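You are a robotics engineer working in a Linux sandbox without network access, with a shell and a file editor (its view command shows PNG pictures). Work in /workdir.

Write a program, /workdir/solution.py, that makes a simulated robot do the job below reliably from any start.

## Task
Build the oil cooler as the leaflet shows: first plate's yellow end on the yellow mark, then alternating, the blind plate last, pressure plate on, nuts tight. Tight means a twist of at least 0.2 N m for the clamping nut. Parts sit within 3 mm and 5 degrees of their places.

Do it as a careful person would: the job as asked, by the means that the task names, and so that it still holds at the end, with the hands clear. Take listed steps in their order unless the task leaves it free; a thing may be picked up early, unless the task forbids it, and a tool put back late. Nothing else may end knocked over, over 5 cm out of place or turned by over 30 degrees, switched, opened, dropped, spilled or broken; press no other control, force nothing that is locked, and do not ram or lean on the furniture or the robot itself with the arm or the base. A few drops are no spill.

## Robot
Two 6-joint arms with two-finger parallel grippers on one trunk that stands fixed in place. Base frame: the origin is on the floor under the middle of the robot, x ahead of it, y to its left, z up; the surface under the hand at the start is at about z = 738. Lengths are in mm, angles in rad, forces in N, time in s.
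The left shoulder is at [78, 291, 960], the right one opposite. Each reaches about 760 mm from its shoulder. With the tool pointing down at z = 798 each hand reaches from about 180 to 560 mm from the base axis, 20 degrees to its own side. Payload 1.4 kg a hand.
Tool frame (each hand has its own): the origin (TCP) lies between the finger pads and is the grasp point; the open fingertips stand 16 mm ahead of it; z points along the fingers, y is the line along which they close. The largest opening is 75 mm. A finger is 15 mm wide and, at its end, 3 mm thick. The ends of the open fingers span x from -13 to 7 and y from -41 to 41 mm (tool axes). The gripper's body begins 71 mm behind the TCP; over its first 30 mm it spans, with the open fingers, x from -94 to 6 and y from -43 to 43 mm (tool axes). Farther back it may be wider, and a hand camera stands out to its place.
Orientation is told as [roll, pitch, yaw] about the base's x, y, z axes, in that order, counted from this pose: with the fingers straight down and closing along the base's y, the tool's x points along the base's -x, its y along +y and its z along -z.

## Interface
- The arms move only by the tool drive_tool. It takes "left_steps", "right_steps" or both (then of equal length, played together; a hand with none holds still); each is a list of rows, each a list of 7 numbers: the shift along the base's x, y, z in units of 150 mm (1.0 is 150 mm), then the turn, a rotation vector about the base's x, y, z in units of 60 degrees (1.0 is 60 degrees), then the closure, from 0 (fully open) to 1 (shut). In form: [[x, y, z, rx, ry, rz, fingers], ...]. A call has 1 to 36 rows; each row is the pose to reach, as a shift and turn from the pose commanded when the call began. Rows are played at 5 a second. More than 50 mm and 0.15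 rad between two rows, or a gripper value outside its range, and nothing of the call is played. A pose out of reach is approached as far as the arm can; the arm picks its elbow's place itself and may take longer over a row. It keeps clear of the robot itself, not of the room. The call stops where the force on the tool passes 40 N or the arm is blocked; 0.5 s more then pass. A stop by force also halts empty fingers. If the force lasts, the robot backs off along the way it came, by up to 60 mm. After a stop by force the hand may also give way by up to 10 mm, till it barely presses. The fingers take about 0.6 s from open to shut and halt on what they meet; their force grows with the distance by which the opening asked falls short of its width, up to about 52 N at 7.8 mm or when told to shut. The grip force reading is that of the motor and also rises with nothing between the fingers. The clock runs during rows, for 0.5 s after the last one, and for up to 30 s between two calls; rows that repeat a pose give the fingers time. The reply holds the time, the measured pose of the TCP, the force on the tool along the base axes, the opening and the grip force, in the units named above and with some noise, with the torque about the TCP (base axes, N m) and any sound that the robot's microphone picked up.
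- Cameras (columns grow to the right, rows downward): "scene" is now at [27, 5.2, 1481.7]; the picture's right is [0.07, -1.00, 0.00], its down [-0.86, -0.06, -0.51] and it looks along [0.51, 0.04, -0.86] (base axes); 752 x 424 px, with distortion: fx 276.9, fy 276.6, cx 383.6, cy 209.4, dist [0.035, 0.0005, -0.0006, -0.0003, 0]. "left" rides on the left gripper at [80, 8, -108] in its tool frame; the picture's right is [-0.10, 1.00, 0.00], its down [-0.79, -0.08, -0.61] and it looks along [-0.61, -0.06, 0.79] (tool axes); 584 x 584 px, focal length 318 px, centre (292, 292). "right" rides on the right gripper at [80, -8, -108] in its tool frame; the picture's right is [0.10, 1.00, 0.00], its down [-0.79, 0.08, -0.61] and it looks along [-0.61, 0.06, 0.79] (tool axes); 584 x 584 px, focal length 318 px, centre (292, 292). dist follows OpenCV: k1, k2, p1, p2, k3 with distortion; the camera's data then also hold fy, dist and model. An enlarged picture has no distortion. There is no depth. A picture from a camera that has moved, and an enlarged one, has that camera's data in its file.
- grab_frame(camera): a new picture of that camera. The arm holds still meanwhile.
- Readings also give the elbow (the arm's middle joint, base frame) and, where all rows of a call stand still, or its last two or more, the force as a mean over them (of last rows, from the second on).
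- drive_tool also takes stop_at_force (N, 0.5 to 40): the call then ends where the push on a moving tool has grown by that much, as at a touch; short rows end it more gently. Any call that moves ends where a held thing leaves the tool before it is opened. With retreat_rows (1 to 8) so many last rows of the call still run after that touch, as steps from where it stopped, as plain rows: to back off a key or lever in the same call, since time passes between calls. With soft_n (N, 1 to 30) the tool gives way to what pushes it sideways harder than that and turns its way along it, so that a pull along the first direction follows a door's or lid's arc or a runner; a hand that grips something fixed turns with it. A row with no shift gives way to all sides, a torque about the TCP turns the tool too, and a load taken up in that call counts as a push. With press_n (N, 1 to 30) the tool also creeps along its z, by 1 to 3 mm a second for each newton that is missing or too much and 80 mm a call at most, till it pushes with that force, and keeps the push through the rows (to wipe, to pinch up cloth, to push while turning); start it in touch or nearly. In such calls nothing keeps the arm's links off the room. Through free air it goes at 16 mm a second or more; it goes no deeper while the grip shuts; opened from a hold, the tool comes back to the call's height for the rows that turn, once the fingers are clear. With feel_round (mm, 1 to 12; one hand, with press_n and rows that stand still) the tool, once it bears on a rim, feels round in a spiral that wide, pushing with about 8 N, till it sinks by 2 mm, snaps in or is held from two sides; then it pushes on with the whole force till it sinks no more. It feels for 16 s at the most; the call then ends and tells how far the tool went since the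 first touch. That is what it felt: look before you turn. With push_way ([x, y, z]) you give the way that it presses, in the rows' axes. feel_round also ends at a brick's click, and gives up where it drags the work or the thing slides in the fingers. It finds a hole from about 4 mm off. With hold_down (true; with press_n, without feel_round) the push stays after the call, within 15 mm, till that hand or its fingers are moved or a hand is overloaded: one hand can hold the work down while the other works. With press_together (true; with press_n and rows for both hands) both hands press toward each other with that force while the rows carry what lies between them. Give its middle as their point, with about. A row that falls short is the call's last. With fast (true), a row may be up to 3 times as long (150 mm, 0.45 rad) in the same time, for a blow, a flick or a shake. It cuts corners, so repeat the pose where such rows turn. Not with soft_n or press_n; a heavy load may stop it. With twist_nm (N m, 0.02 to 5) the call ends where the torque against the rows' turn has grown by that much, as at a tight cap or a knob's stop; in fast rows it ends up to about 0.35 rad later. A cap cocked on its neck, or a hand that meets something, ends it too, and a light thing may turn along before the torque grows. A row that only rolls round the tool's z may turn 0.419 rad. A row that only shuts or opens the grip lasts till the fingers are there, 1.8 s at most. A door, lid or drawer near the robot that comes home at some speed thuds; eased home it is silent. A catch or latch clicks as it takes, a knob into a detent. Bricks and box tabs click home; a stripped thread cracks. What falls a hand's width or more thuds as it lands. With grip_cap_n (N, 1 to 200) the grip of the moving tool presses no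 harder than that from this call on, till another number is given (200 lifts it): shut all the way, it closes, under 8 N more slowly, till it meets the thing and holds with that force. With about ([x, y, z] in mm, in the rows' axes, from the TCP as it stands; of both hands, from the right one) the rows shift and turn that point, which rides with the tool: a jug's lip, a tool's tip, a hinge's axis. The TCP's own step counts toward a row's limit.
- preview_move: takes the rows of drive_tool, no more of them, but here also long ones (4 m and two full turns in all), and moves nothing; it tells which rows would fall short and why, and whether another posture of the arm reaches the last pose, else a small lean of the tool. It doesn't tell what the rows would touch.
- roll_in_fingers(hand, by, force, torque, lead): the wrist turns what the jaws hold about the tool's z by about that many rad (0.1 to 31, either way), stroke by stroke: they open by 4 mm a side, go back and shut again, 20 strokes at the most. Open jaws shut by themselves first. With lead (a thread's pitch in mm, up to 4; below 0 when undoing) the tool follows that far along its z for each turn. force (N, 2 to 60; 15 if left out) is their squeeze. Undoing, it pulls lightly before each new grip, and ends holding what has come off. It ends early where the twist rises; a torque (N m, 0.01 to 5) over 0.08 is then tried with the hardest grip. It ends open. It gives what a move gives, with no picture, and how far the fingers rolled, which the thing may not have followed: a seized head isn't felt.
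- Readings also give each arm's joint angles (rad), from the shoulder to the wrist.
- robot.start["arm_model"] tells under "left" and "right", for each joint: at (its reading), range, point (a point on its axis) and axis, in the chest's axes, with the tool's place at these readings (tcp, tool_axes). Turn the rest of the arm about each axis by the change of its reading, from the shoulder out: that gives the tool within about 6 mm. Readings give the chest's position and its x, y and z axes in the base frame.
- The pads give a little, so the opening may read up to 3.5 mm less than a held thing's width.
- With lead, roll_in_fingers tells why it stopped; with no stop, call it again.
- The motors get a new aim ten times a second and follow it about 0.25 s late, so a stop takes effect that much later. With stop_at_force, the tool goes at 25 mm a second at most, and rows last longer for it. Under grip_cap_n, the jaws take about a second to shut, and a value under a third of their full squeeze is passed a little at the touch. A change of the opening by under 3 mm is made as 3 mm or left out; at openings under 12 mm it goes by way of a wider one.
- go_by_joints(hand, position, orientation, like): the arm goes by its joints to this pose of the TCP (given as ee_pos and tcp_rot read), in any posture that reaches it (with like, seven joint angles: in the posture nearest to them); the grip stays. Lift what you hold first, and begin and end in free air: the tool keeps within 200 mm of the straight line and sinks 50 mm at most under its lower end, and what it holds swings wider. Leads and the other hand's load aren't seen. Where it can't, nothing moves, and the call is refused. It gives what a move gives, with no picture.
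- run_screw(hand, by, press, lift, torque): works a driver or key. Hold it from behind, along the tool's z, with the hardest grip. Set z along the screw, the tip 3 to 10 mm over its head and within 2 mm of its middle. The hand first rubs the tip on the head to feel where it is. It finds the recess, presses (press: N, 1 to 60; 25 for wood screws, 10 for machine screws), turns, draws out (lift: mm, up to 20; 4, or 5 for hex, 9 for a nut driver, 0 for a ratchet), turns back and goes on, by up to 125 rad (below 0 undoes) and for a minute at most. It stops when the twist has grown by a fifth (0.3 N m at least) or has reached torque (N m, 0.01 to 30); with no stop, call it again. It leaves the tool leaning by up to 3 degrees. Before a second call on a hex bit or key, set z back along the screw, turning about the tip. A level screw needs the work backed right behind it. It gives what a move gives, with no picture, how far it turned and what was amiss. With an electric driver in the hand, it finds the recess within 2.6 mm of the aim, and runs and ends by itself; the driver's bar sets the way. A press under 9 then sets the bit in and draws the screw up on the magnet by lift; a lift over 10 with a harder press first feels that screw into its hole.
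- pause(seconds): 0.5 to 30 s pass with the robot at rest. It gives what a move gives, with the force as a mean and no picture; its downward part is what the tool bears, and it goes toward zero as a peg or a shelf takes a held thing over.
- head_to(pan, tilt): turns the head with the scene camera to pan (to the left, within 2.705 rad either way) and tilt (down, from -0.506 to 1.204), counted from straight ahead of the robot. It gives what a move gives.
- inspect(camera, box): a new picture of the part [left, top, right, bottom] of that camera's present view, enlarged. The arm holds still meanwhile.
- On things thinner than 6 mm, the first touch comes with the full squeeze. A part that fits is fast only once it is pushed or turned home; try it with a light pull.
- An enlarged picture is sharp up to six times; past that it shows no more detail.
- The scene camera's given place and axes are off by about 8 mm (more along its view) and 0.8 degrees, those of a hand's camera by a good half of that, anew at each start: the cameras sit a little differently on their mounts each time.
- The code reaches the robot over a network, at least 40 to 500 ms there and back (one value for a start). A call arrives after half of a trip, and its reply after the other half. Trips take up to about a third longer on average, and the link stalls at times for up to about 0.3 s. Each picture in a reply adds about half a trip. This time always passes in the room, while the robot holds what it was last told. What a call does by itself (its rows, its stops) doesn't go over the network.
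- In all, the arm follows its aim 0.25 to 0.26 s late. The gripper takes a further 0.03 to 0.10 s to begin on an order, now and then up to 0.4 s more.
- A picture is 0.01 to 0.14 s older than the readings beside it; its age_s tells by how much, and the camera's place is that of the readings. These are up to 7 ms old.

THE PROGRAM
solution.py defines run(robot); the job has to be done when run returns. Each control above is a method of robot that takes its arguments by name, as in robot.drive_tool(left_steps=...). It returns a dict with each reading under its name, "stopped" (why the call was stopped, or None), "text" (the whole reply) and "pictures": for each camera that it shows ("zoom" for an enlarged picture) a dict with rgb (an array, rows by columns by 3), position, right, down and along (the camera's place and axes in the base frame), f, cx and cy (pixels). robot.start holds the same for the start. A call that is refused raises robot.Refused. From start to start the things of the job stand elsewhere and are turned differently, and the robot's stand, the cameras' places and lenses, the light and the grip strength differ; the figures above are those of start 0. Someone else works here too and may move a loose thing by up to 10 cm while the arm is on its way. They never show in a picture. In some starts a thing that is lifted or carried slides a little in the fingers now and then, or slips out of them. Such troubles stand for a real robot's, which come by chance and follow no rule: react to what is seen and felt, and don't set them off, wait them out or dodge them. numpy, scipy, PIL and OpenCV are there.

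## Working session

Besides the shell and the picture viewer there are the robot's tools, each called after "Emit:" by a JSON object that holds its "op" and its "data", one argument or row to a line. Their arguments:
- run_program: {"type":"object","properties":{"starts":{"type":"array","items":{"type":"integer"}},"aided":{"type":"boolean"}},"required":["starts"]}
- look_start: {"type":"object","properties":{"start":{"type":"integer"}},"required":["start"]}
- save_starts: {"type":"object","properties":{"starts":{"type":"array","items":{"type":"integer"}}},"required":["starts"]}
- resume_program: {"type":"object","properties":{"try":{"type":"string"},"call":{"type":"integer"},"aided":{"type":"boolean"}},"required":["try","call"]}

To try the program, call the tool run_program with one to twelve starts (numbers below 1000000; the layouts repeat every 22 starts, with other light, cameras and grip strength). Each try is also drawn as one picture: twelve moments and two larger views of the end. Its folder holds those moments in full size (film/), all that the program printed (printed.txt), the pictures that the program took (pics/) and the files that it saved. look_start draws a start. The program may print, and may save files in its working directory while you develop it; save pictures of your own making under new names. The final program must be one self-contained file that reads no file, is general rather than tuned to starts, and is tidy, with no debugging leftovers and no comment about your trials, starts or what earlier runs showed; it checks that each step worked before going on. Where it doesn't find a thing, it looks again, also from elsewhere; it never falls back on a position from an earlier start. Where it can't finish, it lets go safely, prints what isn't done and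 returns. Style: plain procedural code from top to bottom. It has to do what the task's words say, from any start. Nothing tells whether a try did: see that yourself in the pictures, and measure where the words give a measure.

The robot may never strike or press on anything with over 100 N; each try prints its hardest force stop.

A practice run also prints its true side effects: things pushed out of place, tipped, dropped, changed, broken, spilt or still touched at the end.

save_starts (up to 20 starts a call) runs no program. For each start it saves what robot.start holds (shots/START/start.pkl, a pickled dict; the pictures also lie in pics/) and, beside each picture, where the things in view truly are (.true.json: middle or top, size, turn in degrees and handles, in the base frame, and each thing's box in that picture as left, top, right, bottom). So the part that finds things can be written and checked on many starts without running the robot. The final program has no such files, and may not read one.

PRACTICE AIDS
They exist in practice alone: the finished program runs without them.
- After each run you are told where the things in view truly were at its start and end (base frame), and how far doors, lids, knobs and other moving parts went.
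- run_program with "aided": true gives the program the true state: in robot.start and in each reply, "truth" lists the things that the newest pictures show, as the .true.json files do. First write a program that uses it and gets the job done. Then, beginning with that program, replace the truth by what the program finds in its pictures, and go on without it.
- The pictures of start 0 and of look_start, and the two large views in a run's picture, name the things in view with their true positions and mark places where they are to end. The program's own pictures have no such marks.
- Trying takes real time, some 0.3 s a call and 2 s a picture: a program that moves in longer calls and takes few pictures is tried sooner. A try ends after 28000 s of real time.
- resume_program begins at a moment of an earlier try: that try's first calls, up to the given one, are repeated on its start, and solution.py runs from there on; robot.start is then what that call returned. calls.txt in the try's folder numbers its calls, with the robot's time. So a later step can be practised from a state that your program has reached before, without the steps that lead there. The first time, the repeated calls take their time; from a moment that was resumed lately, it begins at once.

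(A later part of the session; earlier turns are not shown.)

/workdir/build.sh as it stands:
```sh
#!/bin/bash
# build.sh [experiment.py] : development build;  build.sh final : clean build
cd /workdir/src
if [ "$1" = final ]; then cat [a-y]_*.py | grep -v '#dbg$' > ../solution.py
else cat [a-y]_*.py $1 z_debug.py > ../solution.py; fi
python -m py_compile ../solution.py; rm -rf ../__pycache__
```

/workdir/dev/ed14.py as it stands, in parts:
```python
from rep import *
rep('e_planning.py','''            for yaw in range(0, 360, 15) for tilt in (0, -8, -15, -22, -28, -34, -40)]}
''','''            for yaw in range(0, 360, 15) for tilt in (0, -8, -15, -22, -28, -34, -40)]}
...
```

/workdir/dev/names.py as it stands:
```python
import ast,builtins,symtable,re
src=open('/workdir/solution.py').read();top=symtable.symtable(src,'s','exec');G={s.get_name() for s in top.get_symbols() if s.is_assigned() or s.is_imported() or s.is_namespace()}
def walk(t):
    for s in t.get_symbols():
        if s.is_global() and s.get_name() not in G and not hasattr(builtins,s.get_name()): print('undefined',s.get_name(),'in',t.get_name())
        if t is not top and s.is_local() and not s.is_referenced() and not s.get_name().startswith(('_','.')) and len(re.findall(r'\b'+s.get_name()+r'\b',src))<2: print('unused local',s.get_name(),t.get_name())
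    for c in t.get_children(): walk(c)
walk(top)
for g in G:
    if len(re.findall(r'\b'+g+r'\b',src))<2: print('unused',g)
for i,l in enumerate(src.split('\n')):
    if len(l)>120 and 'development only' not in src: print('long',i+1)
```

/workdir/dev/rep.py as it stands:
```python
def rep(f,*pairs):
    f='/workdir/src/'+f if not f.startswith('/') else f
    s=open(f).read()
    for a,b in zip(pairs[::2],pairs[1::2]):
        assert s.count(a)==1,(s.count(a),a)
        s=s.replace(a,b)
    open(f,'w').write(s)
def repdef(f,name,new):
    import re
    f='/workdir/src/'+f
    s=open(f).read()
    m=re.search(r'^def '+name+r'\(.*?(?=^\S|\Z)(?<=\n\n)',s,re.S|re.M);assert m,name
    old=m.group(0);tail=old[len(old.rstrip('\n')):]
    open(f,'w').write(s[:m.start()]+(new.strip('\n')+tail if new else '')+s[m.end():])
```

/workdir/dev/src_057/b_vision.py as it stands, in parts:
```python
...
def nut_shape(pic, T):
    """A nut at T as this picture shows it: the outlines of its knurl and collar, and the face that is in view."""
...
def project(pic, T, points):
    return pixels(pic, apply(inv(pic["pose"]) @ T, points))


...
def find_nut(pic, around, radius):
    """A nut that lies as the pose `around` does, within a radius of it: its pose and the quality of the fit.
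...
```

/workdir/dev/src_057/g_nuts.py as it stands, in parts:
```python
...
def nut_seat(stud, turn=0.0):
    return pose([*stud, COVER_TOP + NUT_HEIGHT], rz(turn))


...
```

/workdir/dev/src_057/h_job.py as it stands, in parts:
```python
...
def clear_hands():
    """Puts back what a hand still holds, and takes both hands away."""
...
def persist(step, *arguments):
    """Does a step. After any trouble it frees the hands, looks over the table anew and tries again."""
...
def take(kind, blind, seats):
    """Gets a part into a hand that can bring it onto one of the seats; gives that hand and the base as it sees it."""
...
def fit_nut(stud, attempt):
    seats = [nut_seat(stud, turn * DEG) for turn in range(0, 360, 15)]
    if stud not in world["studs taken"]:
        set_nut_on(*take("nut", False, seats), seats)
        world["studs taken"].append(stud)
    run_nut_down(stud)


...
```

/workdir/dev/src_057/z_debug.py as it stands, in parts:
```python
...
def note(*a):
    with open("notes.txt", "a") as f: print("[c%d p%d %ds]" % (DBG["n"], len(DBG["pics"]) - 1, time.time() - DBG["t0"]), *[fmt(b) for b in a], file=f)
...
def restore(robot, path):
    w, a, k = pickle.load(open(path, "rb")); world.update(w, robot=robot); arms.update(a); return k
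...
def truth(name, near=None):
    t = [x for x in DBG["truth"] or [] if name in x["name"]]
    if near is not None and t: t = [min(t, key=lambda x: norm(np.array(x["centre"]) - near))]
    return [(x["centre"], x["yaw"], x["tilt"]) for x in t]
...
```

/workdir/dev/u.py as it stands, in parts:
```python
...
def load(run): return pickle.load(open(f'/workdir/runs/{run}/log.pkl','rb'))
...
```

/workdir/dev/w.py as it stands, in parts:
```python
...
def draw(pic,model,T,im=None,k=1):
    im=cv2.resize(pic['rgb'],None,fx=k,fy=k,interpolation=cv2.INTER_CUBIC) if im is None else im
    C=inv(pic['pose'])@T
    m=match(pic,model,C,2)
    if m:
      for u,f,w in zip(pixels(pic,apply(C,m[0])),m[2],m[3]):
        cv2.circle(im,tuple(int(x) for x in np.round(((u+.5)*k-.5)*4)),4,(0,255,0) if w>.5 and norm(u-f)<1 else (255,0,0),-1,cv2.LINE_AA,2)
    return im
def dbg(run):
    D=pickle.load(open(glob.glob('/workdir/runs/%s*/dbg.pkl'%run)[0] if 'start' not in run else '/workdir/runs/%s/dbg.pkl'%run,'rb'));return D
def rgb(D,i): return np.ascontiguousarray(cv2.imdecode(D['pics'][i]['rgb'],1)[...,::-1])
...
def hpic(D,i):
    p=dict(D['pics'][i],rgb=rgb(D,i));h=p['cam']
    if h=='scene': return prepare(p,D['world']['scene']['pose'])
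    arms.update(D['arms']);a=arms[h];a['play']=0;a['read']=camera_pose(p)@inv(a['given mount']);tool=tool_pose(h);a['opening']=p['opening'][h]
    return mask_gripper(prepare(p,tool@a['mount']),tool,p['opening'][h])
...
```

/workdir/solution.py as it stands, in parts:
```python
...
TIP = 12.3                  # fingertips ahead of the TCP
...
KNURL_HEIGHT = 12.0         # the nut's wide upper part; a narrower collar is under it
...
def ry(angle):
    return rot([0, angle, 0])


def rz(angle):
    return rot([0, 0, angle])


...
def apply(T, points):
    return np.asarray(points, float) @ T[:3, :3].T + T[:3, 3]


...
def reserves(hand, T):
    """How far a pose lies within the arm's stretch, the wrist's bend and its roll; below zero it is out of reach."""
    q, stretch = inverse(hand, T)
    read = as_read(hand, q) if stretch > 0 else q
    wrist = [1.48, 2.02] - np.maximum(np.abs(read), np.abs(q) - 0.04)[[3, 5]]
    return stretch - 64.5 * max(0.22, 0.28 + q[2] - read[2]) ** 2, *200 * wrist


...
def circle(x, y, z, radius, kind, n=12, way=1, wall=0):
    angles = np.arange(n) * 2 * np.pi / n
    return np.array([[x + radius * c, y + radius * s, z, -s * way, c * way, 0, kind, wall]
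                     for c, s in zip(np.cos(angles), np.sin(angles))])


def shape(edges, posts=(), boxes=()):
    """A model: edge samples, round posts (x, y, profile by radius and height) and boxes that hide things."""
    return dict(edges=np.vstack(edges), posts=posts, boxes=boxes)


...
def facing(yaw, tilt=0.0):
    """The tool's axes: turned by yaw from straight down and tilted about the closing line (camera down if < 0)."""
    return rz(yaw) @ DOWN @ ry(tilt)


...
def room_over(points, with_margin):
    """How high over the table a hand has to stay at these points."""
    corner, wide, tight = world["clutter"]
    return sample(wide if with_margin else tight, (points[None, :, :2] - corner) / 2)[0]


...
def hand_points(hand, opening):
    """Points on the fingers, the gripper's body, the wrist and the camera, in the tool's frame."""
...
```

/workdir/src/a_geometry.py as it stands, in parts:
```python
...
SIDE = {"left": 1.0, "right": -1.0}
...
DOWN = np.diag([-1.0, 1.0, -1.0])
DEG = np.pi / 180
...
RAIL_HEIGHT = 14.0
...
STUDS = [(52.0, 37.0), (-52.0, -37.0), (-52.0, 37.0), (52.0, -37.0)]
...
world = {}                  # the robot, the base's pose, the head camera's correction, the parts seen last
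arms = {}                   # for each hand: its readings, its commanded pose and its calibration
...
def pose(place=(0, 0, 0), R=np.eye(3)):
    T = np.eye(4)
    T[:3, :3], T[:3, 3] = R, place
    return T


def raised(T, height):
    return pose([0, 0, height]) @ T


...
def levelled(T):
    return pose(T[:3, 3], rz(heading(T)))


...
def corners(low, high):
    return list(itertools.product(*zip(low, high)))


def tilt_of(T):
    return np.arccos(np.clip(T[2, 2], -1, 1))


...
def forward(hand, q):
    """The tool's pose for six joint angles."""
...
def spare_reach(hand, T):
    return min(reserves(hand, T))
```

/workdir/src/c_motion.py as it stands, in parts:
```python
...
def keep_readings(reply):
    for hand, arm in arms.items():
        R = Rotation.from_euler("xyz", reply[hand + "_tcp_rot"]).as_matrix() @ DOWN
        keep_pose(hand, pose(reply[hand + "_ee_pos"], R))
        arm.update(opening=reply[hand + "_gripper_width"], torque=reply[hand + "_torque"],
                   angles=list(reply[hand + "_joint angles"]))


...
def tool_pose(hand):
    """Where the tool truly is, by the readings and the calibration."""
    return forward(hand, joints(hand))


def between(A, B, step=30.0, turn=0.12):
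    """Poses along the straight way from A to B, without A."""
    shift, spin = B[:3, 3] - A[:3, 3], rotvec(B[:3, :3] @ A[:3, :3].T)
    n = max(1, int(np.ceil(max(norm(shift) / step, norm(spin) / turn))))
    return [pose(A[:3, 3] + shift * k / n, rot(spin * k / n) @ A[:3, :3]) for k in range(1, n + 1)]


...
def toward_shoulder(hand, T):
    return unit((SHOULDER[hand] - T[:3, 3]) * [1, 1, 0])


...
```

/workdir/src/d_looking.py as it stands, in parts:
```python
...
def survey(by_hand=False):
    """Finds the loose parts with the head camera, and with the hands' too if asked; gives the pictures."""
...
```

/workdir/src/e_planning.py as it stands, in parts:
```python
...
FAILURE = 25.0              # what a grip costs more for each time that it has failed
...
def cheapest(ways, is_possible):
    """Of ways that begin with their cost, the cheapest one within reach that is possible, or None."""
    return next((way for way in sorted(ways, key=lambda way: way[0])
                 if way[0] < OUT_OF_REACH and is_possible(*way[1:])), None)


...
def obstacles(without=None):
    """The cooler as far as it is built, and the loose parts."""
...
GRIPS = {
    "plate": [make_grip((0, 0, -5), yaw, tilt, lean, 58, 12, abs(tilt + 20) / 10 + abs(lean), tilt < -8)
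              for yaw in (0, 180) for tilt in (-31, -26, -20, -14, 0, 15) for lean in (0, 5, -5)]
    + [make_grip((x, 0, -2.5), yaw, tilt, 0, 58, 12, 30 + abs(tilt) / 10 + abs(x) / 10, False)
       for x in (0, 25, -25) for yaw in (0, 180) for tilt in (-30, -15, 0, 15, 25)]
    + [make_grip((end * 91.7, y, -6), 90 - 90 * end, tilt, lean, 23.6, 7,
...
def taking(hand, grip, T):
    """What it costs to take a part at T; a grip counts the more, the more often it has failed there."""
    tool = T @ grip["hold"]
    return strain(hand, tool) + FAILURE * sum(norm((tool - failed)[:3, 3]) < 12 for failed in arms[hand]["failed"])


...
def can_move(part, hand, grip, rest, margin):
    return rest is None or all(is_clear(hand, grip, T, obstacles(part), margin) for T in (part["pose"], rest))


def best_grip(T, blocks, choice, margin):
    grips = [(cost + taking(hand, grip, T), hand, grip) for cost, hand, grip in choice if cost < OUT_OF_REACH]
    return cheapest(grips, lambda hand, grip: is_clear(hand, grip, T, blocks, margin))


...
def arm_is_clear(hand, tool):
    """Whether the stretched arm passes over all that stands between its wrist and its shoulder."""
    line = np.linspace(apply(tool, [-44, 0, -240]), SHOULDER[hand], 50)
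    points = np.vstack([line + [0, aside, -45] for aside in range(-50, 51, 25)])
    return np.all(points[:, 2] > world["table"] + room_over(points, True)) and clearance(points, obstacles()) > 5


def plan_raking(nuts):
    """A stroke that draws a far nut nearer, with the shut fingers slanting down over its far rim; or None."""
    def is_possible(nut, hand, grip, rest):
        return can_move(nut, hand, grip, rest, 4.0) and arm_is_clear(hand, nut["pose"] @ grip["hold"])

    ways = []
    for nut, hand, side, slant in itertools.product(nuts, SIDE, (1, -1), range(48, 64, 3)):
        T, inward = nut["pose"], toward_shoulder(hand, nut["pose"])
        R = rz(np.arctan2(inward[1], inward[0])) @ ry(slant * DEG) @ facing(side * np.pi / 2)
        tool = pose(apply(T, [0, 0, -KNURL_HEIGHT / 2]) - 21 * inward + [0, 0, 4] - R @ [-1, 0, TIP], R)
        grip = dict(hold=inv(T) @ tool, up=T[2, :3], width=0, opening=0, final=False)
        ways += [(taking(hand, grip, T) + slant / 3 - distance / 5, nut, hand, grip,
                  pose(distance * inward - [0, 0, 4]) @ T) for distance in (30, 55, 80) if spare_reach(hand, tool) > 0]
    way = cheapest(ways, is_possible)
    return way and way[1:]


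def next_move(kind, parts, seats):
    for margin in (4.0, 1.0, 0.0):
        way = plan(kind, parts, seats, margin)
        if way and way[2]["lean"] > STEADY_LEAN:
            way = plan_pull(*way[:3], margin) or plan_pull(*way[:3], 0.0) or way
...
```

```bash
cd /workdir/dev; cat > t62.py <<'E'
from w import *
W,A,_=pickle.load(open('/workdir/runs/055_start502/state_14.pkl','rb'));world.update(W);arms.update(A)
for a in arms.values(): a['failed']=[]
for x in range(690,800,15):
    row=''
    for y in range(600,-601,-60):
        nut=dict(pose=pose([x,y,world['table']+16]),blind=False);world['parts']['nut']=[nut]
        if best_grip(nut['pose'],obstacles(nut),[(g['cost'],h,g) for h in SIDE for g in GRIPS['nut']],0): row+='   G  '
        elif way:=plan_raking([nut]): row+=' %2d/%2d'%(180-tilt_of(way[2]['hold'])/DEG+.5,norm((way[3]-nut['pose'])[:2,3])+.5)
        else: row+='   .  '
    print(x,row)
E
python t62.py; cd ..; ./build.sh
```

```text
690    .   51/80 48/80 48/80   G     .     G     .     .     .     .     .     G     G     G     G     G     G     G     .     .  
705    .   57/80 48/80 48/80   G     .     G     .     .     .     .     .   48/80   G     G     G     G     G     .     .     .  
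720    .   63/80 54/80 48/80 48/80 48/30   .     .     .     .     .   54/80 51/80 48/80 48/80   G   48/80   .     .     .     .  
735    .   63/80 60/80 54/80 51/80 51/30 51/30 51/30   .     .     .   60/30 54/80 51/80 48/80 48/80 48/80   .     .     .     .  
750    .     .   63/80 54/80 54/80 54/55 54/30 54/30   .     .     .     .   60/30 54/80 54/80 51/80 54/80   .     .     .     .  
765    .     .     .     .     .     .     .     .     .     .     .     .     .     .   60/80 54/80 60/80   .     .     .     .  
780    .     .     .     .     .     .     .     .     .     .     .     .     .     .   63/80 60/30 63/80   .     .     .     .  
795    .     .     .     .     .     .     .     .     .     .     .     .     .     .     .     .     .     .     .     .     .  
```

Emit:
{"op": "run_program", "data": {
  "starts": [614]
}}

```text
start 614: the program ran to its end; ended at 1786 s after 1046 calls; force stops 0; side effects: none; picture: runs/058_start614/film.png
truly, at the start (base frame, mm): channel plate middle [377.0, 380.0, 753.0], turned -94.0 degrees; channel plate middle [465.0, 374.0, 753.0], turned -94.0 degrees; channel plate middle [552.0, 368.0, 753.0], turned -94.0 degrees; channel plate middle [640.0, 363.0, 753.0], turned -94.0 degrees; channel plate middle [368.0, -147.0, 753.0], turned -86.0 degrees; channel plate middle [456.0, -142.0, 753.0], turned -86.0 degrees; channel plate middle [544.0, -136.0, 753.0], turned -86.0 degrees; channel plate middle [632.0, -130.0, 753.0], turned -86.0 degrees; blind plate middle [662.0, 154.0, 753.0], turned -93.0 degrees; pressure plate middle [402.0, 114.0, 754.0], turned -94.0 degrees; clamping nut middle [420.0, 511.0, 745.0], turned 106.0 degrees; clamping nut middle [685.0, 500.0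, 745.0], turned -85.0 degrees; clamping nut middle [459.0, -277.0, 745.0], turned -59.0 degrees; clamping nut middle [581.0, -279.0, 745.0], turned -121.0 degrees; drive shaft middle [470.0, -421.0, 824.0], turned -91.0 degrees; distance tube middle [471.0, -363.0, 819.0], turned -91.0 degrees
truly, at the end (base frame, mm): channel plate middle [533.0, 115.0, 791.0], turned -91.0 degrees; channel plate middle [534.0, 116.0, 795.0], turned 89.0 degrees; channel plate middle [534.0, 115.0, 799.0], turned -90.0 degrees; pressure plate middle [533.0, 115.0, 842.0], turned -91.0 degrees; clamping nut middle [570.0, 63.0, 841.0], turned 26.0 degrees; clamping nut middle [496.0, 64.0, 841.0], turned -111.0 degrees; clamping nut middle [571.0, 167.0, 841.0], turned -66.0 degrees; clamping nut middle [497.0, 168.0, 841.0], turned -129.0 degrees; filter candle middle [440.0, -560.0, 809.0], turned -91.0 degrees; retaining cap middle [372.0, -508.0, 745.0], turned -91.0 degrees; bronze bush middle [364.0, -638.0, 752.0], turned -91.0 degrees; filter candle middle [440.0, -616.0, 809.0], turned -91.0 degrees; distance tube middle [469.0, -479.0, 819.0], turned -91.0 degrees; drive shaft middle [470.0, -421.0, 824.0], turned -91.0 degrees; filter candle middle [496.0, -561.0, 809.0], turned -91.0 degrees; filter candle middle [495.0, -617.0, 809.0], turned -91.0 degrees
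Looking again: the left arm was stopped: stopped in row 3 (left hand): the held thing left the tool; the commanded pose is now the measured one.
```

```bash
cd /workdir; grep -n -E "pause|go_by" runs/057_start614/calls.txt | awk -F: '$1>700' | cut -d: -f2 | awk '{printf "%s:%s ",$1,substr($4,1,2)}'; cat > dev/e25.py <<'E'

def run(robot):
    restore(robot, "/workdir/runs/058_start614/state_14.pkl")
    keep_readings(robot.pause(seconds=0.5))
    for hand, arm in arms.items():
        arm.update(aim=arm["read"], closure=1 - min(75, arm["opening"]) / 75, grip=None, load=0.0)
        place, turn = arm["aim"][:3, 3], Rotation.from_matrix(arm["aim"][:3, :3] @ DOWN).as_euler("xyz")
        with contextlib.suppress(robot.Refused):
            keep_readings(robot.go_by_joints(hand=hand, position=place.tolist(), orientation=turn.tolist(), like=arm["angles"]))
    survey()
    stud = [s for s in STUDS if s not in world["studs taken"]][0]
    persist(fit_nut, stud)
    clear_hands()
E
./build.sh ../dev/e25.py
```

```text
719:go 767:go 771:pa 775:go 801:pa 810:go 816:go 852:pa 861:go 867:go 903:pa 912:go 918:go 953:pa 962:go 968:go 1003:pa 1012:go 1018:go 1056:pa 1065:go 1071:go 1109:pa 1118:go 1124:go 1161:pa 1170:go 1176:go 1213:pa 
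```

Emit:
{"op": "resume_program", "data": {
  "try": "057_start614",
  "call": 775,
  "aided": true
}}

```text
start 614: the program ran to its end; ended at 3098 s after 520 calls; force stops 0; side effects: none; picture: runs/059_start614/film.png
truly, at the start (base frame, mm): channel plate middle [377.0, 380.0, 753.0], turned -94.0 degrees; channel plate middle [465.0, 374.0, 753.0], turned -94.0 degrees; channel plate middle [552.0, 368.0, 753.0], turned -94.0 degrees; channel plate middle [640.0, 363.0, 753.0], turned -94.0 degrees; channel plate middle [368.0, -147.0, 753.0], turned -86.0 degrees; channel plate middle [456.0, -142.0, 753.0], turned -86.0 degrees; channel plate middle [544.0, -136.0, 753.0], turned -86.0 degrees; channel plate middle [632.0, -130.0, 753.0], turned -86.0 degrees; blind plate middle [662.0, 154.0, 753.0], turned -93.0 degrees; pressure plate middle [402.0, 114.0, 754.0], turned -94.0 degrees; clamping nut middle [420.0, 511.0, 745.0], turned 106.0 degrees; clamping nut middle [685.0, 500.0, 745.0], turned -85.0 degrees; clamping nut middle [459.0, -277.0, 745.0], turned -59.0 degrees; clamping nut middle [581.0, -279.0, 745.0], turned -121.0 degrees; drive shaft middle [470.0, -421.0, 824.0], turned -91.0 degrees; distance tube middle [471.0, -363.0, 819.0], turned -91.0 degrees
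truly, at the end (base frame, mm): channel plate middle [534.0, 116.0, 803.0], turned 89.0 degrees; channel plate middle [533.0, 116.0, 791.0], turned -91.0 degrees; channel plate middle [534.0, 115.0, 795.0], turned 89.0 degrees; channel plate middle [533.0, 116.0, 799.0], turned -91.0 degrees; channel plate middle [533.0, 115.0, 807.0], turned -91.0 degrees; pressure plate middle [533.0, 116.0, 842.0], turned -91.0 degrees; clamping nut middle [570.0, 63.0, 841.0], turned 164.0 degrees; clamping nut middle [754.0, 443.0, 745.0], turned -82.0 degrees; clamping nut middle [571.0, 167.0, 841.0], turned 2.0 degrees; clamping nut middle [497.0, 168.0, 841.0], turned 76.0 degrees; filter candle middle [440.0, -560.0, 809.0], turned -91.0 degrees; retaining cap middle [372.0, -508.0, 745.0], turned -91.0 degrees; bronze bush middle [364.0, -638.0, 752.0], turned -91.0 degrees; filter candle middle [440.0, -616.0, 809.0], turned -91.0 degrees; distance tube middle [469.0, -479.0, 819.0], turned -91.0 degrees; drive shaft middle [470.0, -421.0, 824.0], turned -91.0 degrees
Looking again: no nut was found that a hand can get at.
Looking again: no nut was found that a hand can get at.
Looking again: no nut was found that a hand can get at.
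Looking again: no nut was found that a hand can get at.
Looking again: no nut was found that a hand can get at.
Looking again: no nut was found that a hand can get at.
Looking again: no nut was found that a hand can get at.
Looking again: no nut was found that a hand can get at.
Looking again: no nut was found that a hand can get at.
Looking again: no nut was found that a hand can get at.
Traceback (most recent call last):
  File "solution.py", line 1850, in run
    try: _run(Spy(robot))
         ~~~~^^^^^^^^^^^^
  File "solution.py", line 1805, in run
    persist(fit_nut, stud)
    ~~~~~~~^^^^^^^^^^^^^^^
  File "solution.py", line 1695, in persist
    raise Trouble("the step failed ten times")
<run_path>.Trouble: the step failed ten times
```

```bash
cd /workdir; grep -v -E "\] (stroke|sighting|base)" runs/059_start614/notes.txt | tr -s ' ' | cut -c1-200 | head -50
```

```text
[c28 p24 1299s] SURVEY ((plate, ()), (cover, ()), (nut, ())) ((52.00, 37.00), (52.00, -37.00), (-52.00, -37.00))
[c28 p24 1303s] TROUBLE no nut was found that a hand can get at (((534.00, 116.00, 803.00), 89.00, 0), ((533.00, 116.00, 791.00), -91.00, 0), ((534.00, 115.00, 795.00), 89.00, 0), ((533.00, 116.00, 81
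[c85 p72 1556s] SURVEY ((plate, ()), (cover, ()), (nut, (([754.58 440.39 752.39 -0.15 0.24 -0.01], False)))) ((52.00, 37.00), (52.00, -37.00), (-52.00, -37.00))
[c85 p72 1588s] TROUBLE no nut was found that a hand can get at (((534.00, 116.00, 803.00), 89.00, 0), ((533.00, 116.00, 791.00), -91.00, 0), ((534.00, 115.00, 795.00), 89.00, 0), ((533.00, 116.00, 81
[c139 p117 1840s] SURVEY ((plate, ()), (cover, ()), (nut, (([754.62 440.42 752.35 -0.1 0.24 -0.01], False)))) ((52.00, 37.00), (52.00, -37.00), (-52.00, -37.00))
[c139 p117 1870s] TROUBLE no nut was found that a hand can get at (((534.00, 116.00, 803.00), 89.00, 0), ((533.00, 116.00, 791.00), -91.00, 0), ((534.00, 115.00, 795.00), 89.00, 0), ((533.00, 116.00, 
[c192 p161 2107s] SURVEY ((plate, ()), (cover, ()), (nut, (([754.6 440.41 752.37 -0.14 0.24 -0.01], False)))) ((52.00, 37.00), (52.00, -37.00), (-52.00, -37.00))
[c192 p161 2138s] TROUBLE no nut was found that a hand can get at (((534.00, 116.00, 803.00), 89.00, 0), ((533.00, 116.00, 791.00), -91.00, 0), ((534.00, 115.00, 795.00), 89.00, 0), ((533.00, 116.00, 
[c248 p208 2406s] SURVEY ((plate, ()), (cover, ()), (nut, (([754.49 440.33 752.48 -0.14 0.23 -0.01], False)))) ((52.00, 37.00), (52.00, -37.00), (-52.00, -37.00))
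[c248 p208 2437s] TROUBLE no nut was found that a hand can get at (((534.00, 116.00, 803.00), 89.00, 0), ((533.00, 116.00, 791.00), -91.00, 0), ((534.00, 115.00, 795.00), 89.00, 0), ((533.00, 116.00, 
[c304 p255 2688s] SURVEY ((plate, ()), (cover, ()), (nut, (([754.59 440.4 752.38 -0.13 0.25 -0.01], False)))) ((52.00, 37.00), (52.00, -37.00), (-52.00, -37.00))
[c304 p255 2719s] TROUBLE no nut was found that a hand can get at (((534.00, 116.00, 803.00), 89.00, 0), ((533.00, 116.00, 791.00), -91.00, 0), ((534.00, 115.00, 795.00), 89.00, 0), ((533.00, 116.00, 
[c357 p299 2958s] SURVEY ((plate, ()), (cover, ()), (nut, (([754.61 440.42 752.35 -0.14 0.25 -0.01], False)))) ((52.00, 37.00), (52.00, -37.00), (-52.00, -37.00))
[c357 p299 2987s] TROUBLE no nut was found that a hand can get at (((534.00, 116.00, 803.00), 89.00, 0), ((533.00, 116.00, 791.00), -91.00, 0), ((534.00, 115.00, 795.00), 89.00, 0), ((533.00, 116.00, 
[c412 p345 3248s] SURVEY ((plate, ()), (cover, ()), (nut, (([754.62 440.43 752.34 -0.12 0.24 -0.01], False)))) ((52.00, 37.00), (52.00, -37.00), (-52.00, -37.00))
[c412 p345 3280s] TROUBLE no nut was found that a hand can get at (((534.00, 116.00, 803.00), 89.00, 0), ((533.00, 116.00, 791.00), -91.00, 0), ((534.00, 115.00, 795.00), 89.00, 0), ((533.00, 116.00, 
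[c465 p389 3524s] SURVEY ((plate, ()), (cover, ()), (nut, (([754.69 440.47 752.27 -0.13 0.26 -0.01], False)))) ((52.00, 37.00), (52.00, -37.00), (-52.00, -37.00))
[c465 p389 3556s] TROUBLE no nut was found that a hand can get at (((534.00, 116.00, 803.00), 89.00, 0), ((533.00, 116.00, 791.00), -91.00, 0), ((534.00, 115.00, 795.00), 89.00, 0), ((533.00, 116.00, 
[c520 p435 3811s] SURVEY ((plate, ()), (cover, ()), (nut, (([754.62 440.42 752.34 -0.13 0.25 -0.01], False)))) ((52.00, 37.00), (52.00, -37.00), (-52.00, -37.00))
[c520 p435 3842s] TROUBLE no nut was found that a hand can get at (((534.00, 116.00, 803.00), 89.00, 0), ((533.00, 116.00, 791.00), -91.00, 0), ((534.00, 115.00, 795.00), 89.00, 0), ((533.00, 116.00, 
[c520 p435 3842s] Traceback (most recent call last):
 File "solution.py", line 1850, in run
 try: _run(Spy(robot))
 ~~~~^^^^^^^^^^^^
 File "solution.py", line 1805, in run
 persist(fit_nut, stud)
 ~~~~~~~^^^^^^^^^^^^^^^
 File "solution.py", line 1695, in persist
 raise Trouble("the step failed ten times")
<run_path>.Trouble: the step failed ten times

[c520 p435 3842s] END 2964.30
```

```bash
cd /workdir; cp dev/final_057.py solution.py; cd dev; cat > t63.py <<'E'
from w import *
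D=dbg('059_start614');world.update(D['world']);arms.update(D['arms'])
nut=world['parts']['nut'][0];hand='left'
print([f[:3,3] for f in arms[hand]['failed']])
for side,slant in itertools.product((1,-1),range(48,64,3)):
    T, inward = nut["pose"], toward_shoulder(hand, nut["pose"])
    R = rz(np.arctan2(inward[1], inward[0])) @ ry(slant * DEG) @ facing(side * np.pi / 2)
    tool = pose(apply(T, [0, 0, -KNURL_HEIGHT / 2]) - 21 * inward + [0, 0, 4] - R @ [-1, 0, TIP], R)
    P=apply(tool,hand_points(hand,0))
    print(side,slant,np.array(reserves(hand,tool)).round(),arm_is_clear(hand,tool),[(P[:,2]-world['table']-room_over(P,m)).min().round() for m in (True,False)])
im=cv2.imread('/workdir/runs/058_start614/clutter.png')
c=(np.array([754,441])-world['clutter'][0])/2
cv2.circle(im,(int(c[0]),int(c[1])),7,(0,255,0),1)
im=np.ascontiguousarray(im[::-1,::-1].transpose(1,0,2))
a=rgb(D,1)[...,::-1];print(a.shape,im.shape)
cv2.imwrite('a.png',np.hstack([cv2.resize(im,(int(im.shape[1]*a.shape[0]/im.shape[0]),a.shape[0])),a]))
E
python t63.py
```

```text
[]
1 48 [-14. 213.  99.] True [np.float64(13.0), np.float64(13.0)]
1 51 [ -6. 227.  99.] True [np.float64(10.0), np.float64(10.0)]
1 54 [ -8. 240. 106.] True [np.float64(5.0), np.float64(5.0)]
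1 57 [ -2. 269. 106.] True [np.float64(0.0), np.float64(0.0)]
1 60 [  3. 275. 105.] True [np.float64(-5.0), np.float64(-5.0)]
1 63 [  7. 254. 105.] True [np.float64(-9.0), np.float64(-9.0)]
-1 48 [-14. 213.  99.] True [np.float64(13.0), np.float64(13.0)]
-1 51 [ -6. 227.  99.] True [np.float64(10.0), np.float64(10.0)]
-1 54 [ -8. 240.  91.] True [np.float64(5.0), np.float64(5.0)]
-1 57 [ -2. 269.  90.] True [np.float64(0.0), np.float64(0.0)]
-1 60 [  3. 275.  89.] True [np.float64(-5.0), np.float64(-5.0)]
-1 63 [  7. 254.  89.] True [np.float64(-9.0), np.float64(-9.0)]
(421, 752, 3) (321, 761, 3)
```

View /workdir/dev/a.png

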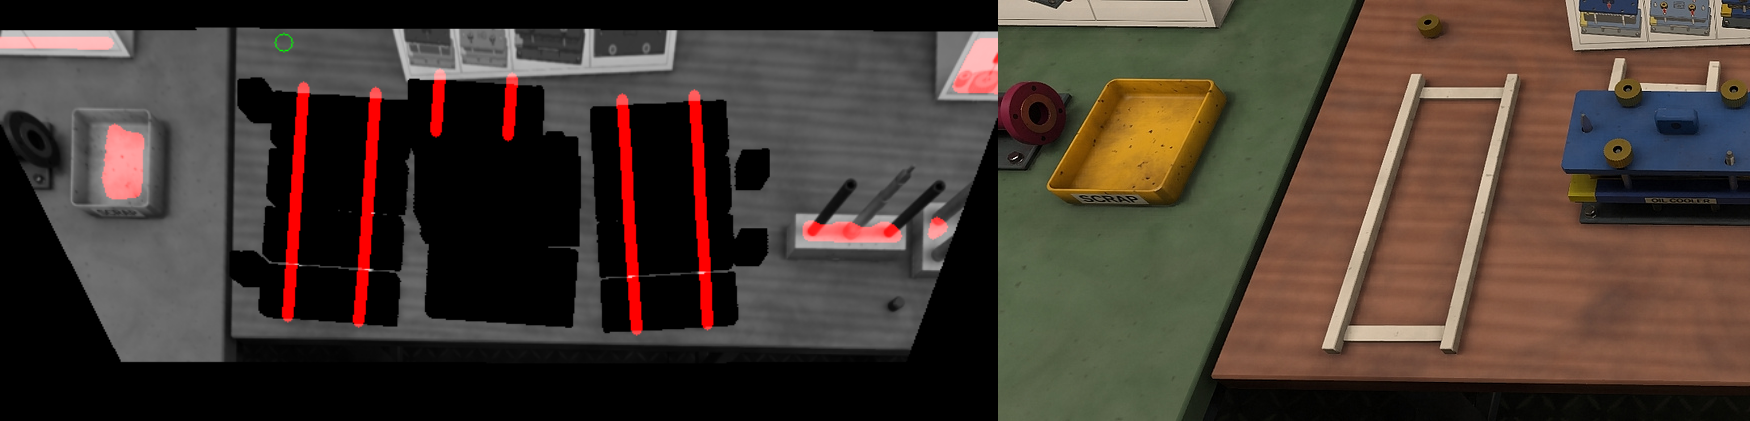

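```bash
cd /workdir/dev; python - <<'E'
from rep import *
repdef('e_planning.py','plan_raking','''
def plan_raking(nuts):
    """A stroke that draws a far nut nearer, with the shut fingers slanting down over its far rim; or None."""
    def is_possible(nut, hand, grip, rest):
        track = np.vstack([apply(levelled(T), corners((-7, -7, 0), (7, 7, 0))) for T in between(nut["pose"], rest, 8)])
        return (room_over(track, False).max() < RAIL_HEIGHT / 2 and can_move(nut, hand, grip, rest, 0.0)
                and all(arm_is_clear(hand, T @ grip["hold"]) for T in (nut["pose"], rest)))

    ways = []
    for nut, hand, aside, distance in itertools.product(nuts, SIDE, range(-30, 31, 10), (30, 55, 80)):
        T, way = nut["pose"], rz(aside * DEG) @ toward_shoulder(hand, nut["pose"])
        rest, tips = pose(distance * way) @ T, apply(T, [0, 0, -KNURL_HEIGHT / 2]) - 21 * way + [0, 0, 4]
        then = best_grip(rest, obstacles(nut), [(0, hand, grip) for grip in GRIPS["nut"]], 4)
        for side, slant in itertools.product((1, -1), range(48, 63, 2)):
            R = rz(np.arctan2(way[1], way[0])) @ ry(slant * DEG) @ facing(side * np.pi / 2)
            grip = dict(hold=inv(T) @ pose(tips - R @ [-1, 0, TIP], R), up=T[2, :3], width=0, opening=0, final=False)
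            cost = taking(hand, grip, T) + slant / 3 + 600 / distance + (then[0] if then else FAILURE)
            ways.append((cost, nut, hand, grip, raised(rest, -2)))
    way = cheapest(ways, is_possible)
    return way and way[1:]
''')
E
cat > t63.py <<'E'
from w import *
D=dbg('059_start614');world.update(D['world']);arms.update(D['arms'])
nut=world['parts']['nut'][0];hand='left'
for k in range(4):
    if best_grip(nut['pose'],obstacles(nut),[(g['cost'],h,g) for h in SIDE for g in GRIPS['nut']],0): print('grip');break
    t=time.time();way=plan_raking([nut])
    if not way: print('none');break
    print(way[1],180-tilt_of(way[2]['hold'])/DEG,way[3][:3,3],spare_reach(way[1],nut['pose']@way[2]['hold']),time.time()-t);nut['pose']=raised(way[3],2)
E
python t63.py
```

```text
left 58.22558469978357 [675.52 452.35 750.34] 7.545896602132608 0.4102311134338379
grip
```

```bash
cd /workdir; python - <<'E'
s=open('dev/e25.py').read()
s=s.replace("    survey()\n","    survey(True)\n").replace("    persist(fit_nut, stud)\n","""    try:
        fit_nut(stud, 0)
    except Trouble as trouble:
        note("TROUBLE", trouble, truth("nut"))
""")
open('dev/e25.py','w').write(s)
E
./build.sh ../dev/e25.py
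```

```text
(no output)
```

Emit:
{"op": "resume_program", "data": {
  "try": "057_start614",
  "call": 775,
  "aided": true
}}

```text
start 614: the program ran to its end; ended at 1857 s after 211 calls; force stops 0; side effects: none; picture: runs/060_start614/film.png
truly, at the start (base frame, mm): channel plate middle [377.0, 380.0, 753.0], turned -94.0 degrees; channel plate middle [465.0, 374.0, 753.0], turned -94.0 degrees; channel plate middle [552.0, 368.0, 753.0], turned -94.0 degrees; channel plate middle [640.0, 363.0, 753.0], turned -94.0 degrees; channel plate middle [368.0, -147.0, 753.0], turned -86.0 degrees; channel plate middle [456.0, -142.0, 753.0], turned -86.0 degrees; channel plate middle [544.0, -136.0, 753.0], turned -86.0 degrees; channel plate middle [632.0, -130.0, 753.0], turned -86.0 degrees; blind plate middle [662.0, 154.0, 753.0], turned -93.0 degrees; pressure plate middle [402.0, 114.0, 754.0], turned -94.0 degrees; clamping nut middle [420.0, 511.0, 745.0], turned 106.0 degrees; clamping nut middle [685.0, 500.0, 745.0], turned -85.0 degrees; clamping nut middle [459.0, -277.0, 745.0], turned -59.0 degrees; clamping nut middle [581.0, -279.0, 745.0], turned -121.0 degrees; drive shaft middle [470.0, -421.0, 824.0], turned -91.0 degrees; distance tube middle [471.0, -363.0, 819.0], turned -91.0 degrees
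truly, at the end (base frame, mm): channel plate middle [533.0, 116.0, 791.0], turned -91.0 degrees; channel plate middle [534.0, 115.0, 795.0], turned 89.0 degrees; channel plate middle [533.0, 116.0, 799.0], turned -91.0 degrees; pressure plate middle [533.0, 116.0, 842.0], turned -91.0 degrees; clamping nut middle [570.0, 63.0, 841.0], turned 164.0 degrees; clamping nut middle [496.0, 64.0, 842.0], turned 119.0 degrees; clamping nut middle [571.0, 167.0, 841.0], turned 2.0 degrees; clamping nut middle [497.0, 168.0, 841.0], turned 76.0 degrees; filter candle middle [440.0, -560.0, 809.0], turned -91.0 degrees; retaining cap middle [372.0, -508.0, 745.0], turned -91.0 degrees; bronze bush middle [364.0, -638.0, 752.0], turned -91.0 degrees; filter candle middle [440.0, -616.0, 809.0], turned -91.0 degrees; distance tube middle [469.0, -479.0, 819.0], turned -91.0 degrees; drive shaft middle [470.0, -421.0, 824.0], turned -91.0 degrees; filter candle middle [496.0, -561.0, 809.0], turned -91.0 degrees; filter candle middle [495.0, -617.0, 809.0], turned -91.0 degrees
```

```bash
cd /workdir; cp dev/final_057.py solution.py; grep -v -E "\] (stroke|sighting|base)" runs/060_start614/notes.txt | tr -s ' ' | cut -c1-180 | head -40
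```

```text
[c59 p47 250s] SURVEY ((plate, ()), (cover, ()), (nut, (([754.61 440.41 752.36 -0.13 0.24 -0.01], False)))) ((52.00, 37.00), (52.00, -37.00), (-52.00, -37.00))
[c59 p47 281s] PLAN nut [-52. 37. 60.] [754.61 440.41 752.36 -0.13 0.24 -0.01] left [ 10.56 -0.61 4.56 121.78 -0.17 81.44] [675.5 452.34 750.36 -0.13 0.24 -0.01]
[c61 p48 299s] lying nut [ 0.12 4.84 4.64 0.15 -0.1 -0. ] 0.79
[c63 p49 300s] lying nut [-0.54 0.57 1.54 0.53 -0.2 0. ] 0.83
[c68 p49 303s] down [1.16 0.9 0.42] 8.38
[c69 p49 304s] push [2.26 2. 0.71]
[c70 p49 305s] push [3.23 0.76 0.62]
[c71 p49 305s] push [3.32 1.99 0.56]
[c72 p49 306s] push [3.78 2.13 0.58]
[c73 p49 307s] push [4.31 1.98 0.65]
[c74 p49 308s] push [2.78 2.26 0.45]
[c75 p49 308s] push [3.56 2.32 0.69]
[c76 p49 309s] push [3.24 2.43 0.57]
[c77 p49 310s] push [1.51 2.55 0.25]
[c78 p49 310s] push [1.94 3.63 0.36]
[c79 p49 311s] push [1.77 2.79 0.47]
[c88 p56 331s] SURVEY ((plate, ()), (cover, ()), (nut, (([735.6 443.06 752.32 -0.05 0.31 -0.01], False)))) ((52.00, 37.00), (52.00, -37.00), (-52.00, -37.00))
[c88 p56 363s] PLAN nut [-52. 37. 60.] [735.6 443.06 752.32 -0.05 0.31 -0.01] left [ 11.02 -0.56 5.29 125.7 -0.09 81.96] [656.38 454.25 750.32 -0.05 0.31 -0.01]
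[c90 p57 376s] lying nut [-1.05 4.27 3.66 0.38 -0.22 0. ] 0.82
[c93 p58 378s] lying nut [-0.13 0.12 -0.29 0.39 -0.06 0. ] 0.79
[c96 p58 379s] down [0.48 1.27 0.31] 19.37
[c97 p58 380s] push [1.62 0.89 0.66]
[c98 p58 381s] push [1.82 0.9 0.53]
[c99 p58 381s] push [1.71 1.17 0.56]
[c100 p58 382s] push [2.19 2.31 0.61]
[c101 p58 383s] push [3.11 2.76 0.7 ]
[c102 p58 384s] push [2.75 2.72 0.79]
[c103 p58 384s] push [3.62 3.88 0.9 ]
[c104 p58 385s] push [3.81 3.82 0.89]
[c105 p58 386s] push [4.16 4.35 1.2 ]
[c106 p58 387s] push [4.2 5.44 1.28]
[c107 p58 388s] push [4.43 5.58 0.93]
[c116 p65 411s] SURVEY ((plate, ()), (cover, ()), (nut, (([681.94 449.15 754.81 -0.9 -0.17 -77.61], False)))) ((52.00, 37.00), (52.00, -37.00), (-52.00, -37.00))
[c116 p65 412s] PLAN nut [-52. 37. 60.] [681.94 449.15 754.81 -0.9 -0.17 -77.61] left [ -0. -7.14 1.07 180. 40. -90. ] 
[c122 p68 420s] lying nut [-4.23 0.38 -0.06 0.22 0.35 0. ] 0.86
[c127 p69 422s] lying nut [-0.99 2.23 4.24 0.45 0.3 0. ] 0.87
[c133 p69 425s] down [1.45 0.95 0.47] 7.42
[c134 p69 426s] shut 24.30 26.00
[c136 p70 428s] held nut [-0.14 5.64 -0.19 0.5 2.18 -0.18] 1.00 24.30
[c138 p71 433s] held nut [ 0.04 0.45 -0.1 -0.12 0.01 -0.06] 1.00 24.30
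```

```bash
cd /workdir/dev; cat > t64.py <<'E'
from w import *
D=dbg('060_start614');world.update(D['world']);ims=[]
for i,c in ((48,(754,443)),(49,(754,443)),(58,(735,446))):
    pic=hpic(D,i);tool=tool_pose('left')
    print([t['centre'] for t in D['pics'][i]['truth'] if 'nut' in t['name']][:1],apply(tool,[-1,0,TIP]))
    best=None
    for h in (-6,0,6,12):
        T,q=find_nut(pic,pose([*c,753+h]),20);print('  ',h,T[:3,3],round(q,2))
        if best is None or q>best[1]: best=T,q
    im=draw(pic,nut_shape(pic,best[0]),best[0],k=2);u=project(pic,best[0],[0,0,0])*2
    x,y=[int(np.clip(v-250,0,1168-500)) for v in u];ims.append(im[y:y+500,x:x+500])
cv2.imwrite('a.png',np.hstack(ims)[...,::-1])
for t in D['trace']:
    if t['tag']=='follow' and (67<t['call']<80 or 95<t['call']<108): print(t['call'],apply(forward('left',t['q']),[-1,0,TIP]).round(1),apply(forward('left',t['end']),[-1,0,TIP]).round(1))
E
python t64.py
```

```text
[[570.0, 63.0, 841.0]] [775.69 441.38 796.95]
   -6 [756.13 442.28 754.66] 0.71
   0 [754.95 444.17 757.06] 0.79
   6 [754.71 444.6  757.63] 0.77
   12 [754.39 445.19 758.38] 0.77
[[570.0, 63.0, 841.0]] [775.03 442.61 775.92]
   -6 [757.64 440.96 752.4 ] 0.41
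   0 [754.03 447.04 758.35] 0.82
   6 [753.93 447.19 758.53] 0.82
   12 [753.51 448.01 759.26] 0.78
[[570.0, 63.0, 841.0]] [754.89 445.18 776.16]
   -6 [734.64 447.94 754.38] 0.72
   0 [734.34 448.52 755.06] 0.77
   6 [734.15 448.93 755.52] 0.79
   12 [731.39 455.12 761.88] 0.37
68 [775.  442.7 756.6] [775.9 441.9 757.6]
69 [767.8 443.8 756.4] [770.1 443.5 758.5]
70 [760.6 444.9 756.2] [762.8 442.4 757.1]
71 [753.4 446.  756.1] [756.1 443.9 758.1]
72 [746.2 447.  755.9] [749.2 444.7 758.1]
73 [739.  448.1 755.7] [742.3 445.3 757.8]
74 [731.8 449.2 755.5] [734.5 448.2 757.9]
75 [724.6 450.3 755.3] [727.5 448.  757.8]
76 [717.4 451.4 755.1] [720.  449.3 757.7]
77 [710.2 452.5 755. ] [710.2 451.  752.4]
78 [703.1 453.6 754.8] [702.5 451.7 751.1]
79 [695.9 454.6 754.6] [695.1 453.  751.7]
96 [755.2 444.5 753.8] [755.3 445.  755.1]
97 [748.  445.6 753.6] [749.6 446.2 754.6]
98 [740.8 446.6 753.4] [742.7 446.2 754.4]
99 [733.6 447.6 753.2] [735.  446.6 754.5]
100 [726.4 448.6 753. ] [728.4 447.5 755.4]
101 [719.2 449.6 752.9] [722.2 448.5 755.7]
102 [712.  450.6 752.7] [714.5 449.4 755.5]
103 [704.8 451.7 752.5] [708.3 450.3 756.5]
104 [697.6 452.7 752.3] [701.4 451.7 756.3]
105 [690.4 453.7 752.1] [694.7 453.1 756.7]
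106 [683.2 454.7 751.9] [687.5 454.2 757.6]
107 [676.  455.7 751.8] [680.5 455.2 757.5]
```

View /workdir/dev/a.png

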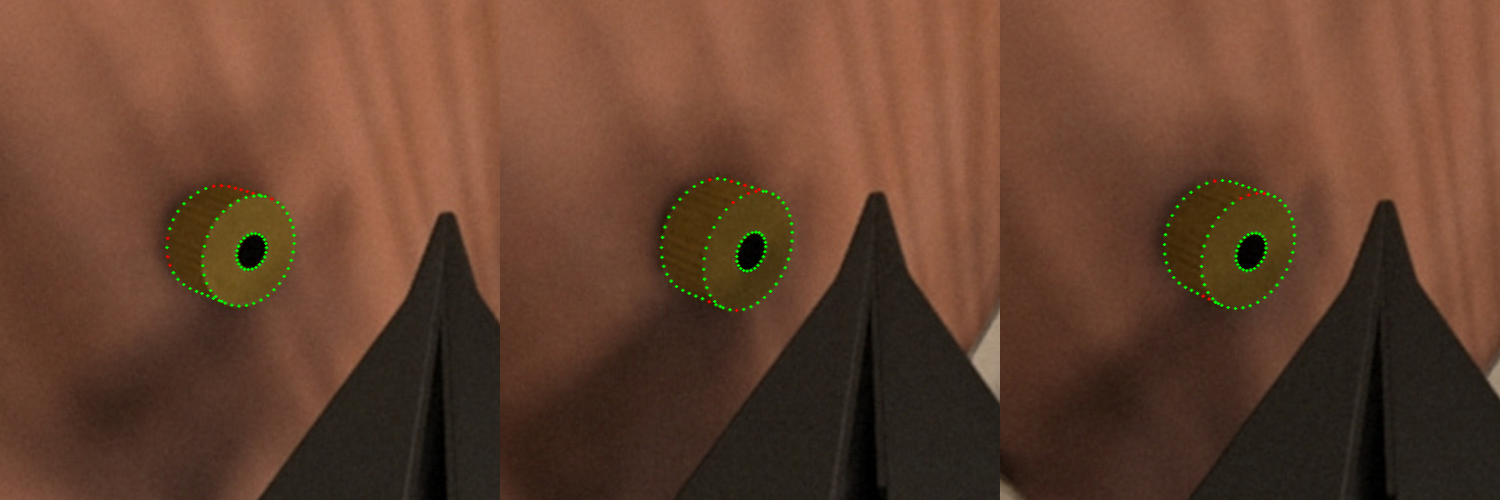

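```bash
cd /workdir/dev; python - <<'E'
from rep import *
rep('e_planning.py','- 21 * way + [0, 0, 4]','- 21 * way + [0, 0, 2]','raised(rest, -2)))','raised(rest, -1)))')
s=open('/workdir/src/e_planning.py').read()
a=s.index('    for nut, hand, aside, distance');b=s.index('    way = cheapest(ways, is_possible)')
t=s[a:b].replace('T, way = nut','T, inward = nut').replace('* way','* inward').replace('way[1], way[0]','inward[1], inward[0]')
open('/workdir/src/e_planning.py','w').write(s[:a]+t+s[b:])
s=open('e25.py').read()
open('e25.py','w').write(s.replace("fit_nut(stud, 0)","take('nut', False, [nut_seat(stud, turn * DEG) for turn in range(0, 360, 15)])"))
E
python t63.py; cd ..; ./build.sh ../dev/e25.py
```

```text
left 58.22558469978357 [675.52 452.35 751.34] 7.243328089262285 0.4152088165283203
grip
```

Emit:
{"op": "resume_program", "data": {
  "try": "057_start614",
  "call": 775
}}

```text
start 614: the program ran to its end; ended at 1713 s after 152 calls; force stops 0; side effects: none; picture: runs/061_start614/film.png
truly, at the start (base frame, mm): channel plate middle [377.0, 380.0, 753.0], turned -94.0 degrees; channel plate middle [465.0, 374.0, 753.0], turned -94.0 degrees; channel plate middle [552.0, 368.0, 753.0], turned -94.0 degrees; channel plate middle [640.0, 363.0, 753.0], turned -94.0 degrees; channel plate middle [368.0, -147.0, 753.0], turned -86.0 degrees; channel plate middle [456.0, -142.0, 753.0], turned -86.0 degrees; channel plate middle [544.0, -136.0, 753.0], turned -86.0 degrees; channel plate middle [632.0, -130.0, 753.0], turned -86.0 degrees; blind plate middle [662.0, 154.0, 753.0], turned -93.0 degrees; pressure plate middle [402.0, 114.0, 754.0], turned -94.0 degrees; clamping nut middle [420.0, 511.0, 745.0], turned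 106.0 degrees; clamping nut middle [685.0, 500.0, 745.0], turned -85.0 degrees; clamping nut middle [459.0, -277.0, 745.0], turned -59.0 degrees; clamping nut middle [581.0, -279.0, 745.0], turned -121.0 degrees; drive shaft middle [470.0, -421.0, 824.0], turned -91.0 degrees; distance tube middle [471.0, -363.0, 819.0], turned -91.0 degrees
truly, at the end (base frame, mm): channel plate middle [533.0, 116.0, 791.0], turned -91.0 degrees; channel plate middle [534.0, 115.0, 795.0], turned 89.0 degrees; pressure plate middle [533.0, 116.0, 842.0], turned -91.0 degrees; clamping nut middle [570.0, 63.0, 841.0], turned 164.0 degrees; clamping nut middle [683.0, 452.0, 745.0], turned -86.0 degrees; clamping nut middle [571.0, 167.0, 841.0], turned 2.0 degrees; clamping nut middle [497.0, 168.0, 841.0], turned 76.0 degrees; filter candle middle [440.0, -560.0, 809.0], turned -91.0 degrees; retaining cap middle [372.0, -508.0, 745.0], turned -91.0 degrees; bronze bush middle [364.0, -638.0, 752.0], turned -91.0 degrees; filter candle middle [440.0, -616.0, 809.0], turned -91.0 degrees; distance tube middle [469.0, -479.0, 819.0], turned -91.0 degrees; drive shaft middle [470.0, -421.0, 824.0], turned -91.0 degrees; filter candle middle [496.0, -561.0, 809.0], turned -91.0 degrees; filter candle middle [495.0, -617.0, 809.0], turned -91.0 degrees; distance tube middle [471.0, -363.0, 819.0], turned -91.0 degrees
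```

```bash
cd /workdir; grep -E "\] (PLAN|TROUBLE|down|shut|held|END)" runs/061_start614/notes.txt | tr -s ' ' | cut -c1-170 | head -20; ./build.sh final; awk 'length>120' solution.py; python dev/names.py; grep -n -E "note\(|trace\(|DBG|truth|open\(|pickle" solution.py; wc -l solution.py
```

```text
[c58 p46 288s] PLAN nut [-52. 37. 60.] [754.6 440.41 752.36 -0.13 0.24 -0.01] left [ 10.56 -0.6 2.56 121.78 -0.16 81.44] [675.5 452.33 751.36 -0.13 0.24 -0.01]
[c68 p48 310s] down [0.75 3.5 0.26] 8.50
[c78 p49 316s] down [0.3 1.64 0.42] 8.80
[c98 p56 376s] PLAN nut [-52. 37. 60.] [729.37 443.5 752.3 -0.11 0.18 -0. ] left [ 11.31 -0.58 3.61 127.84 -0.13 82.1 ] [650.13 454.49 751.3 -0.11 0.18 -0. ]
[c108 p58 396s] down [1.85 2.12 0.31] 20.84
[c128 p65 429s] PLAN nut [-52. 37. 60.] [683.6 447.99 754.6 -0.86 0.02 -56.34] left [ -1.85 -6.9 1.07 180. 40. -105. ] 
[c138 p69 441s] down [1.15 0.62 0.23] 5.88
[c139 p69 442s] shut 24.30 26.00
[c141 p70 444s] held nut [-0.01 1.51 -0.29 0.9 0.28 -0.08] 1.00 24.30
[c144 p71 449s] held nut [ 0.06 0.14 -0.03 0.06 -0.03 -0.08] 1.00 24.30
[c152 p71 457s] END 1712.60
1765 solution.py
```

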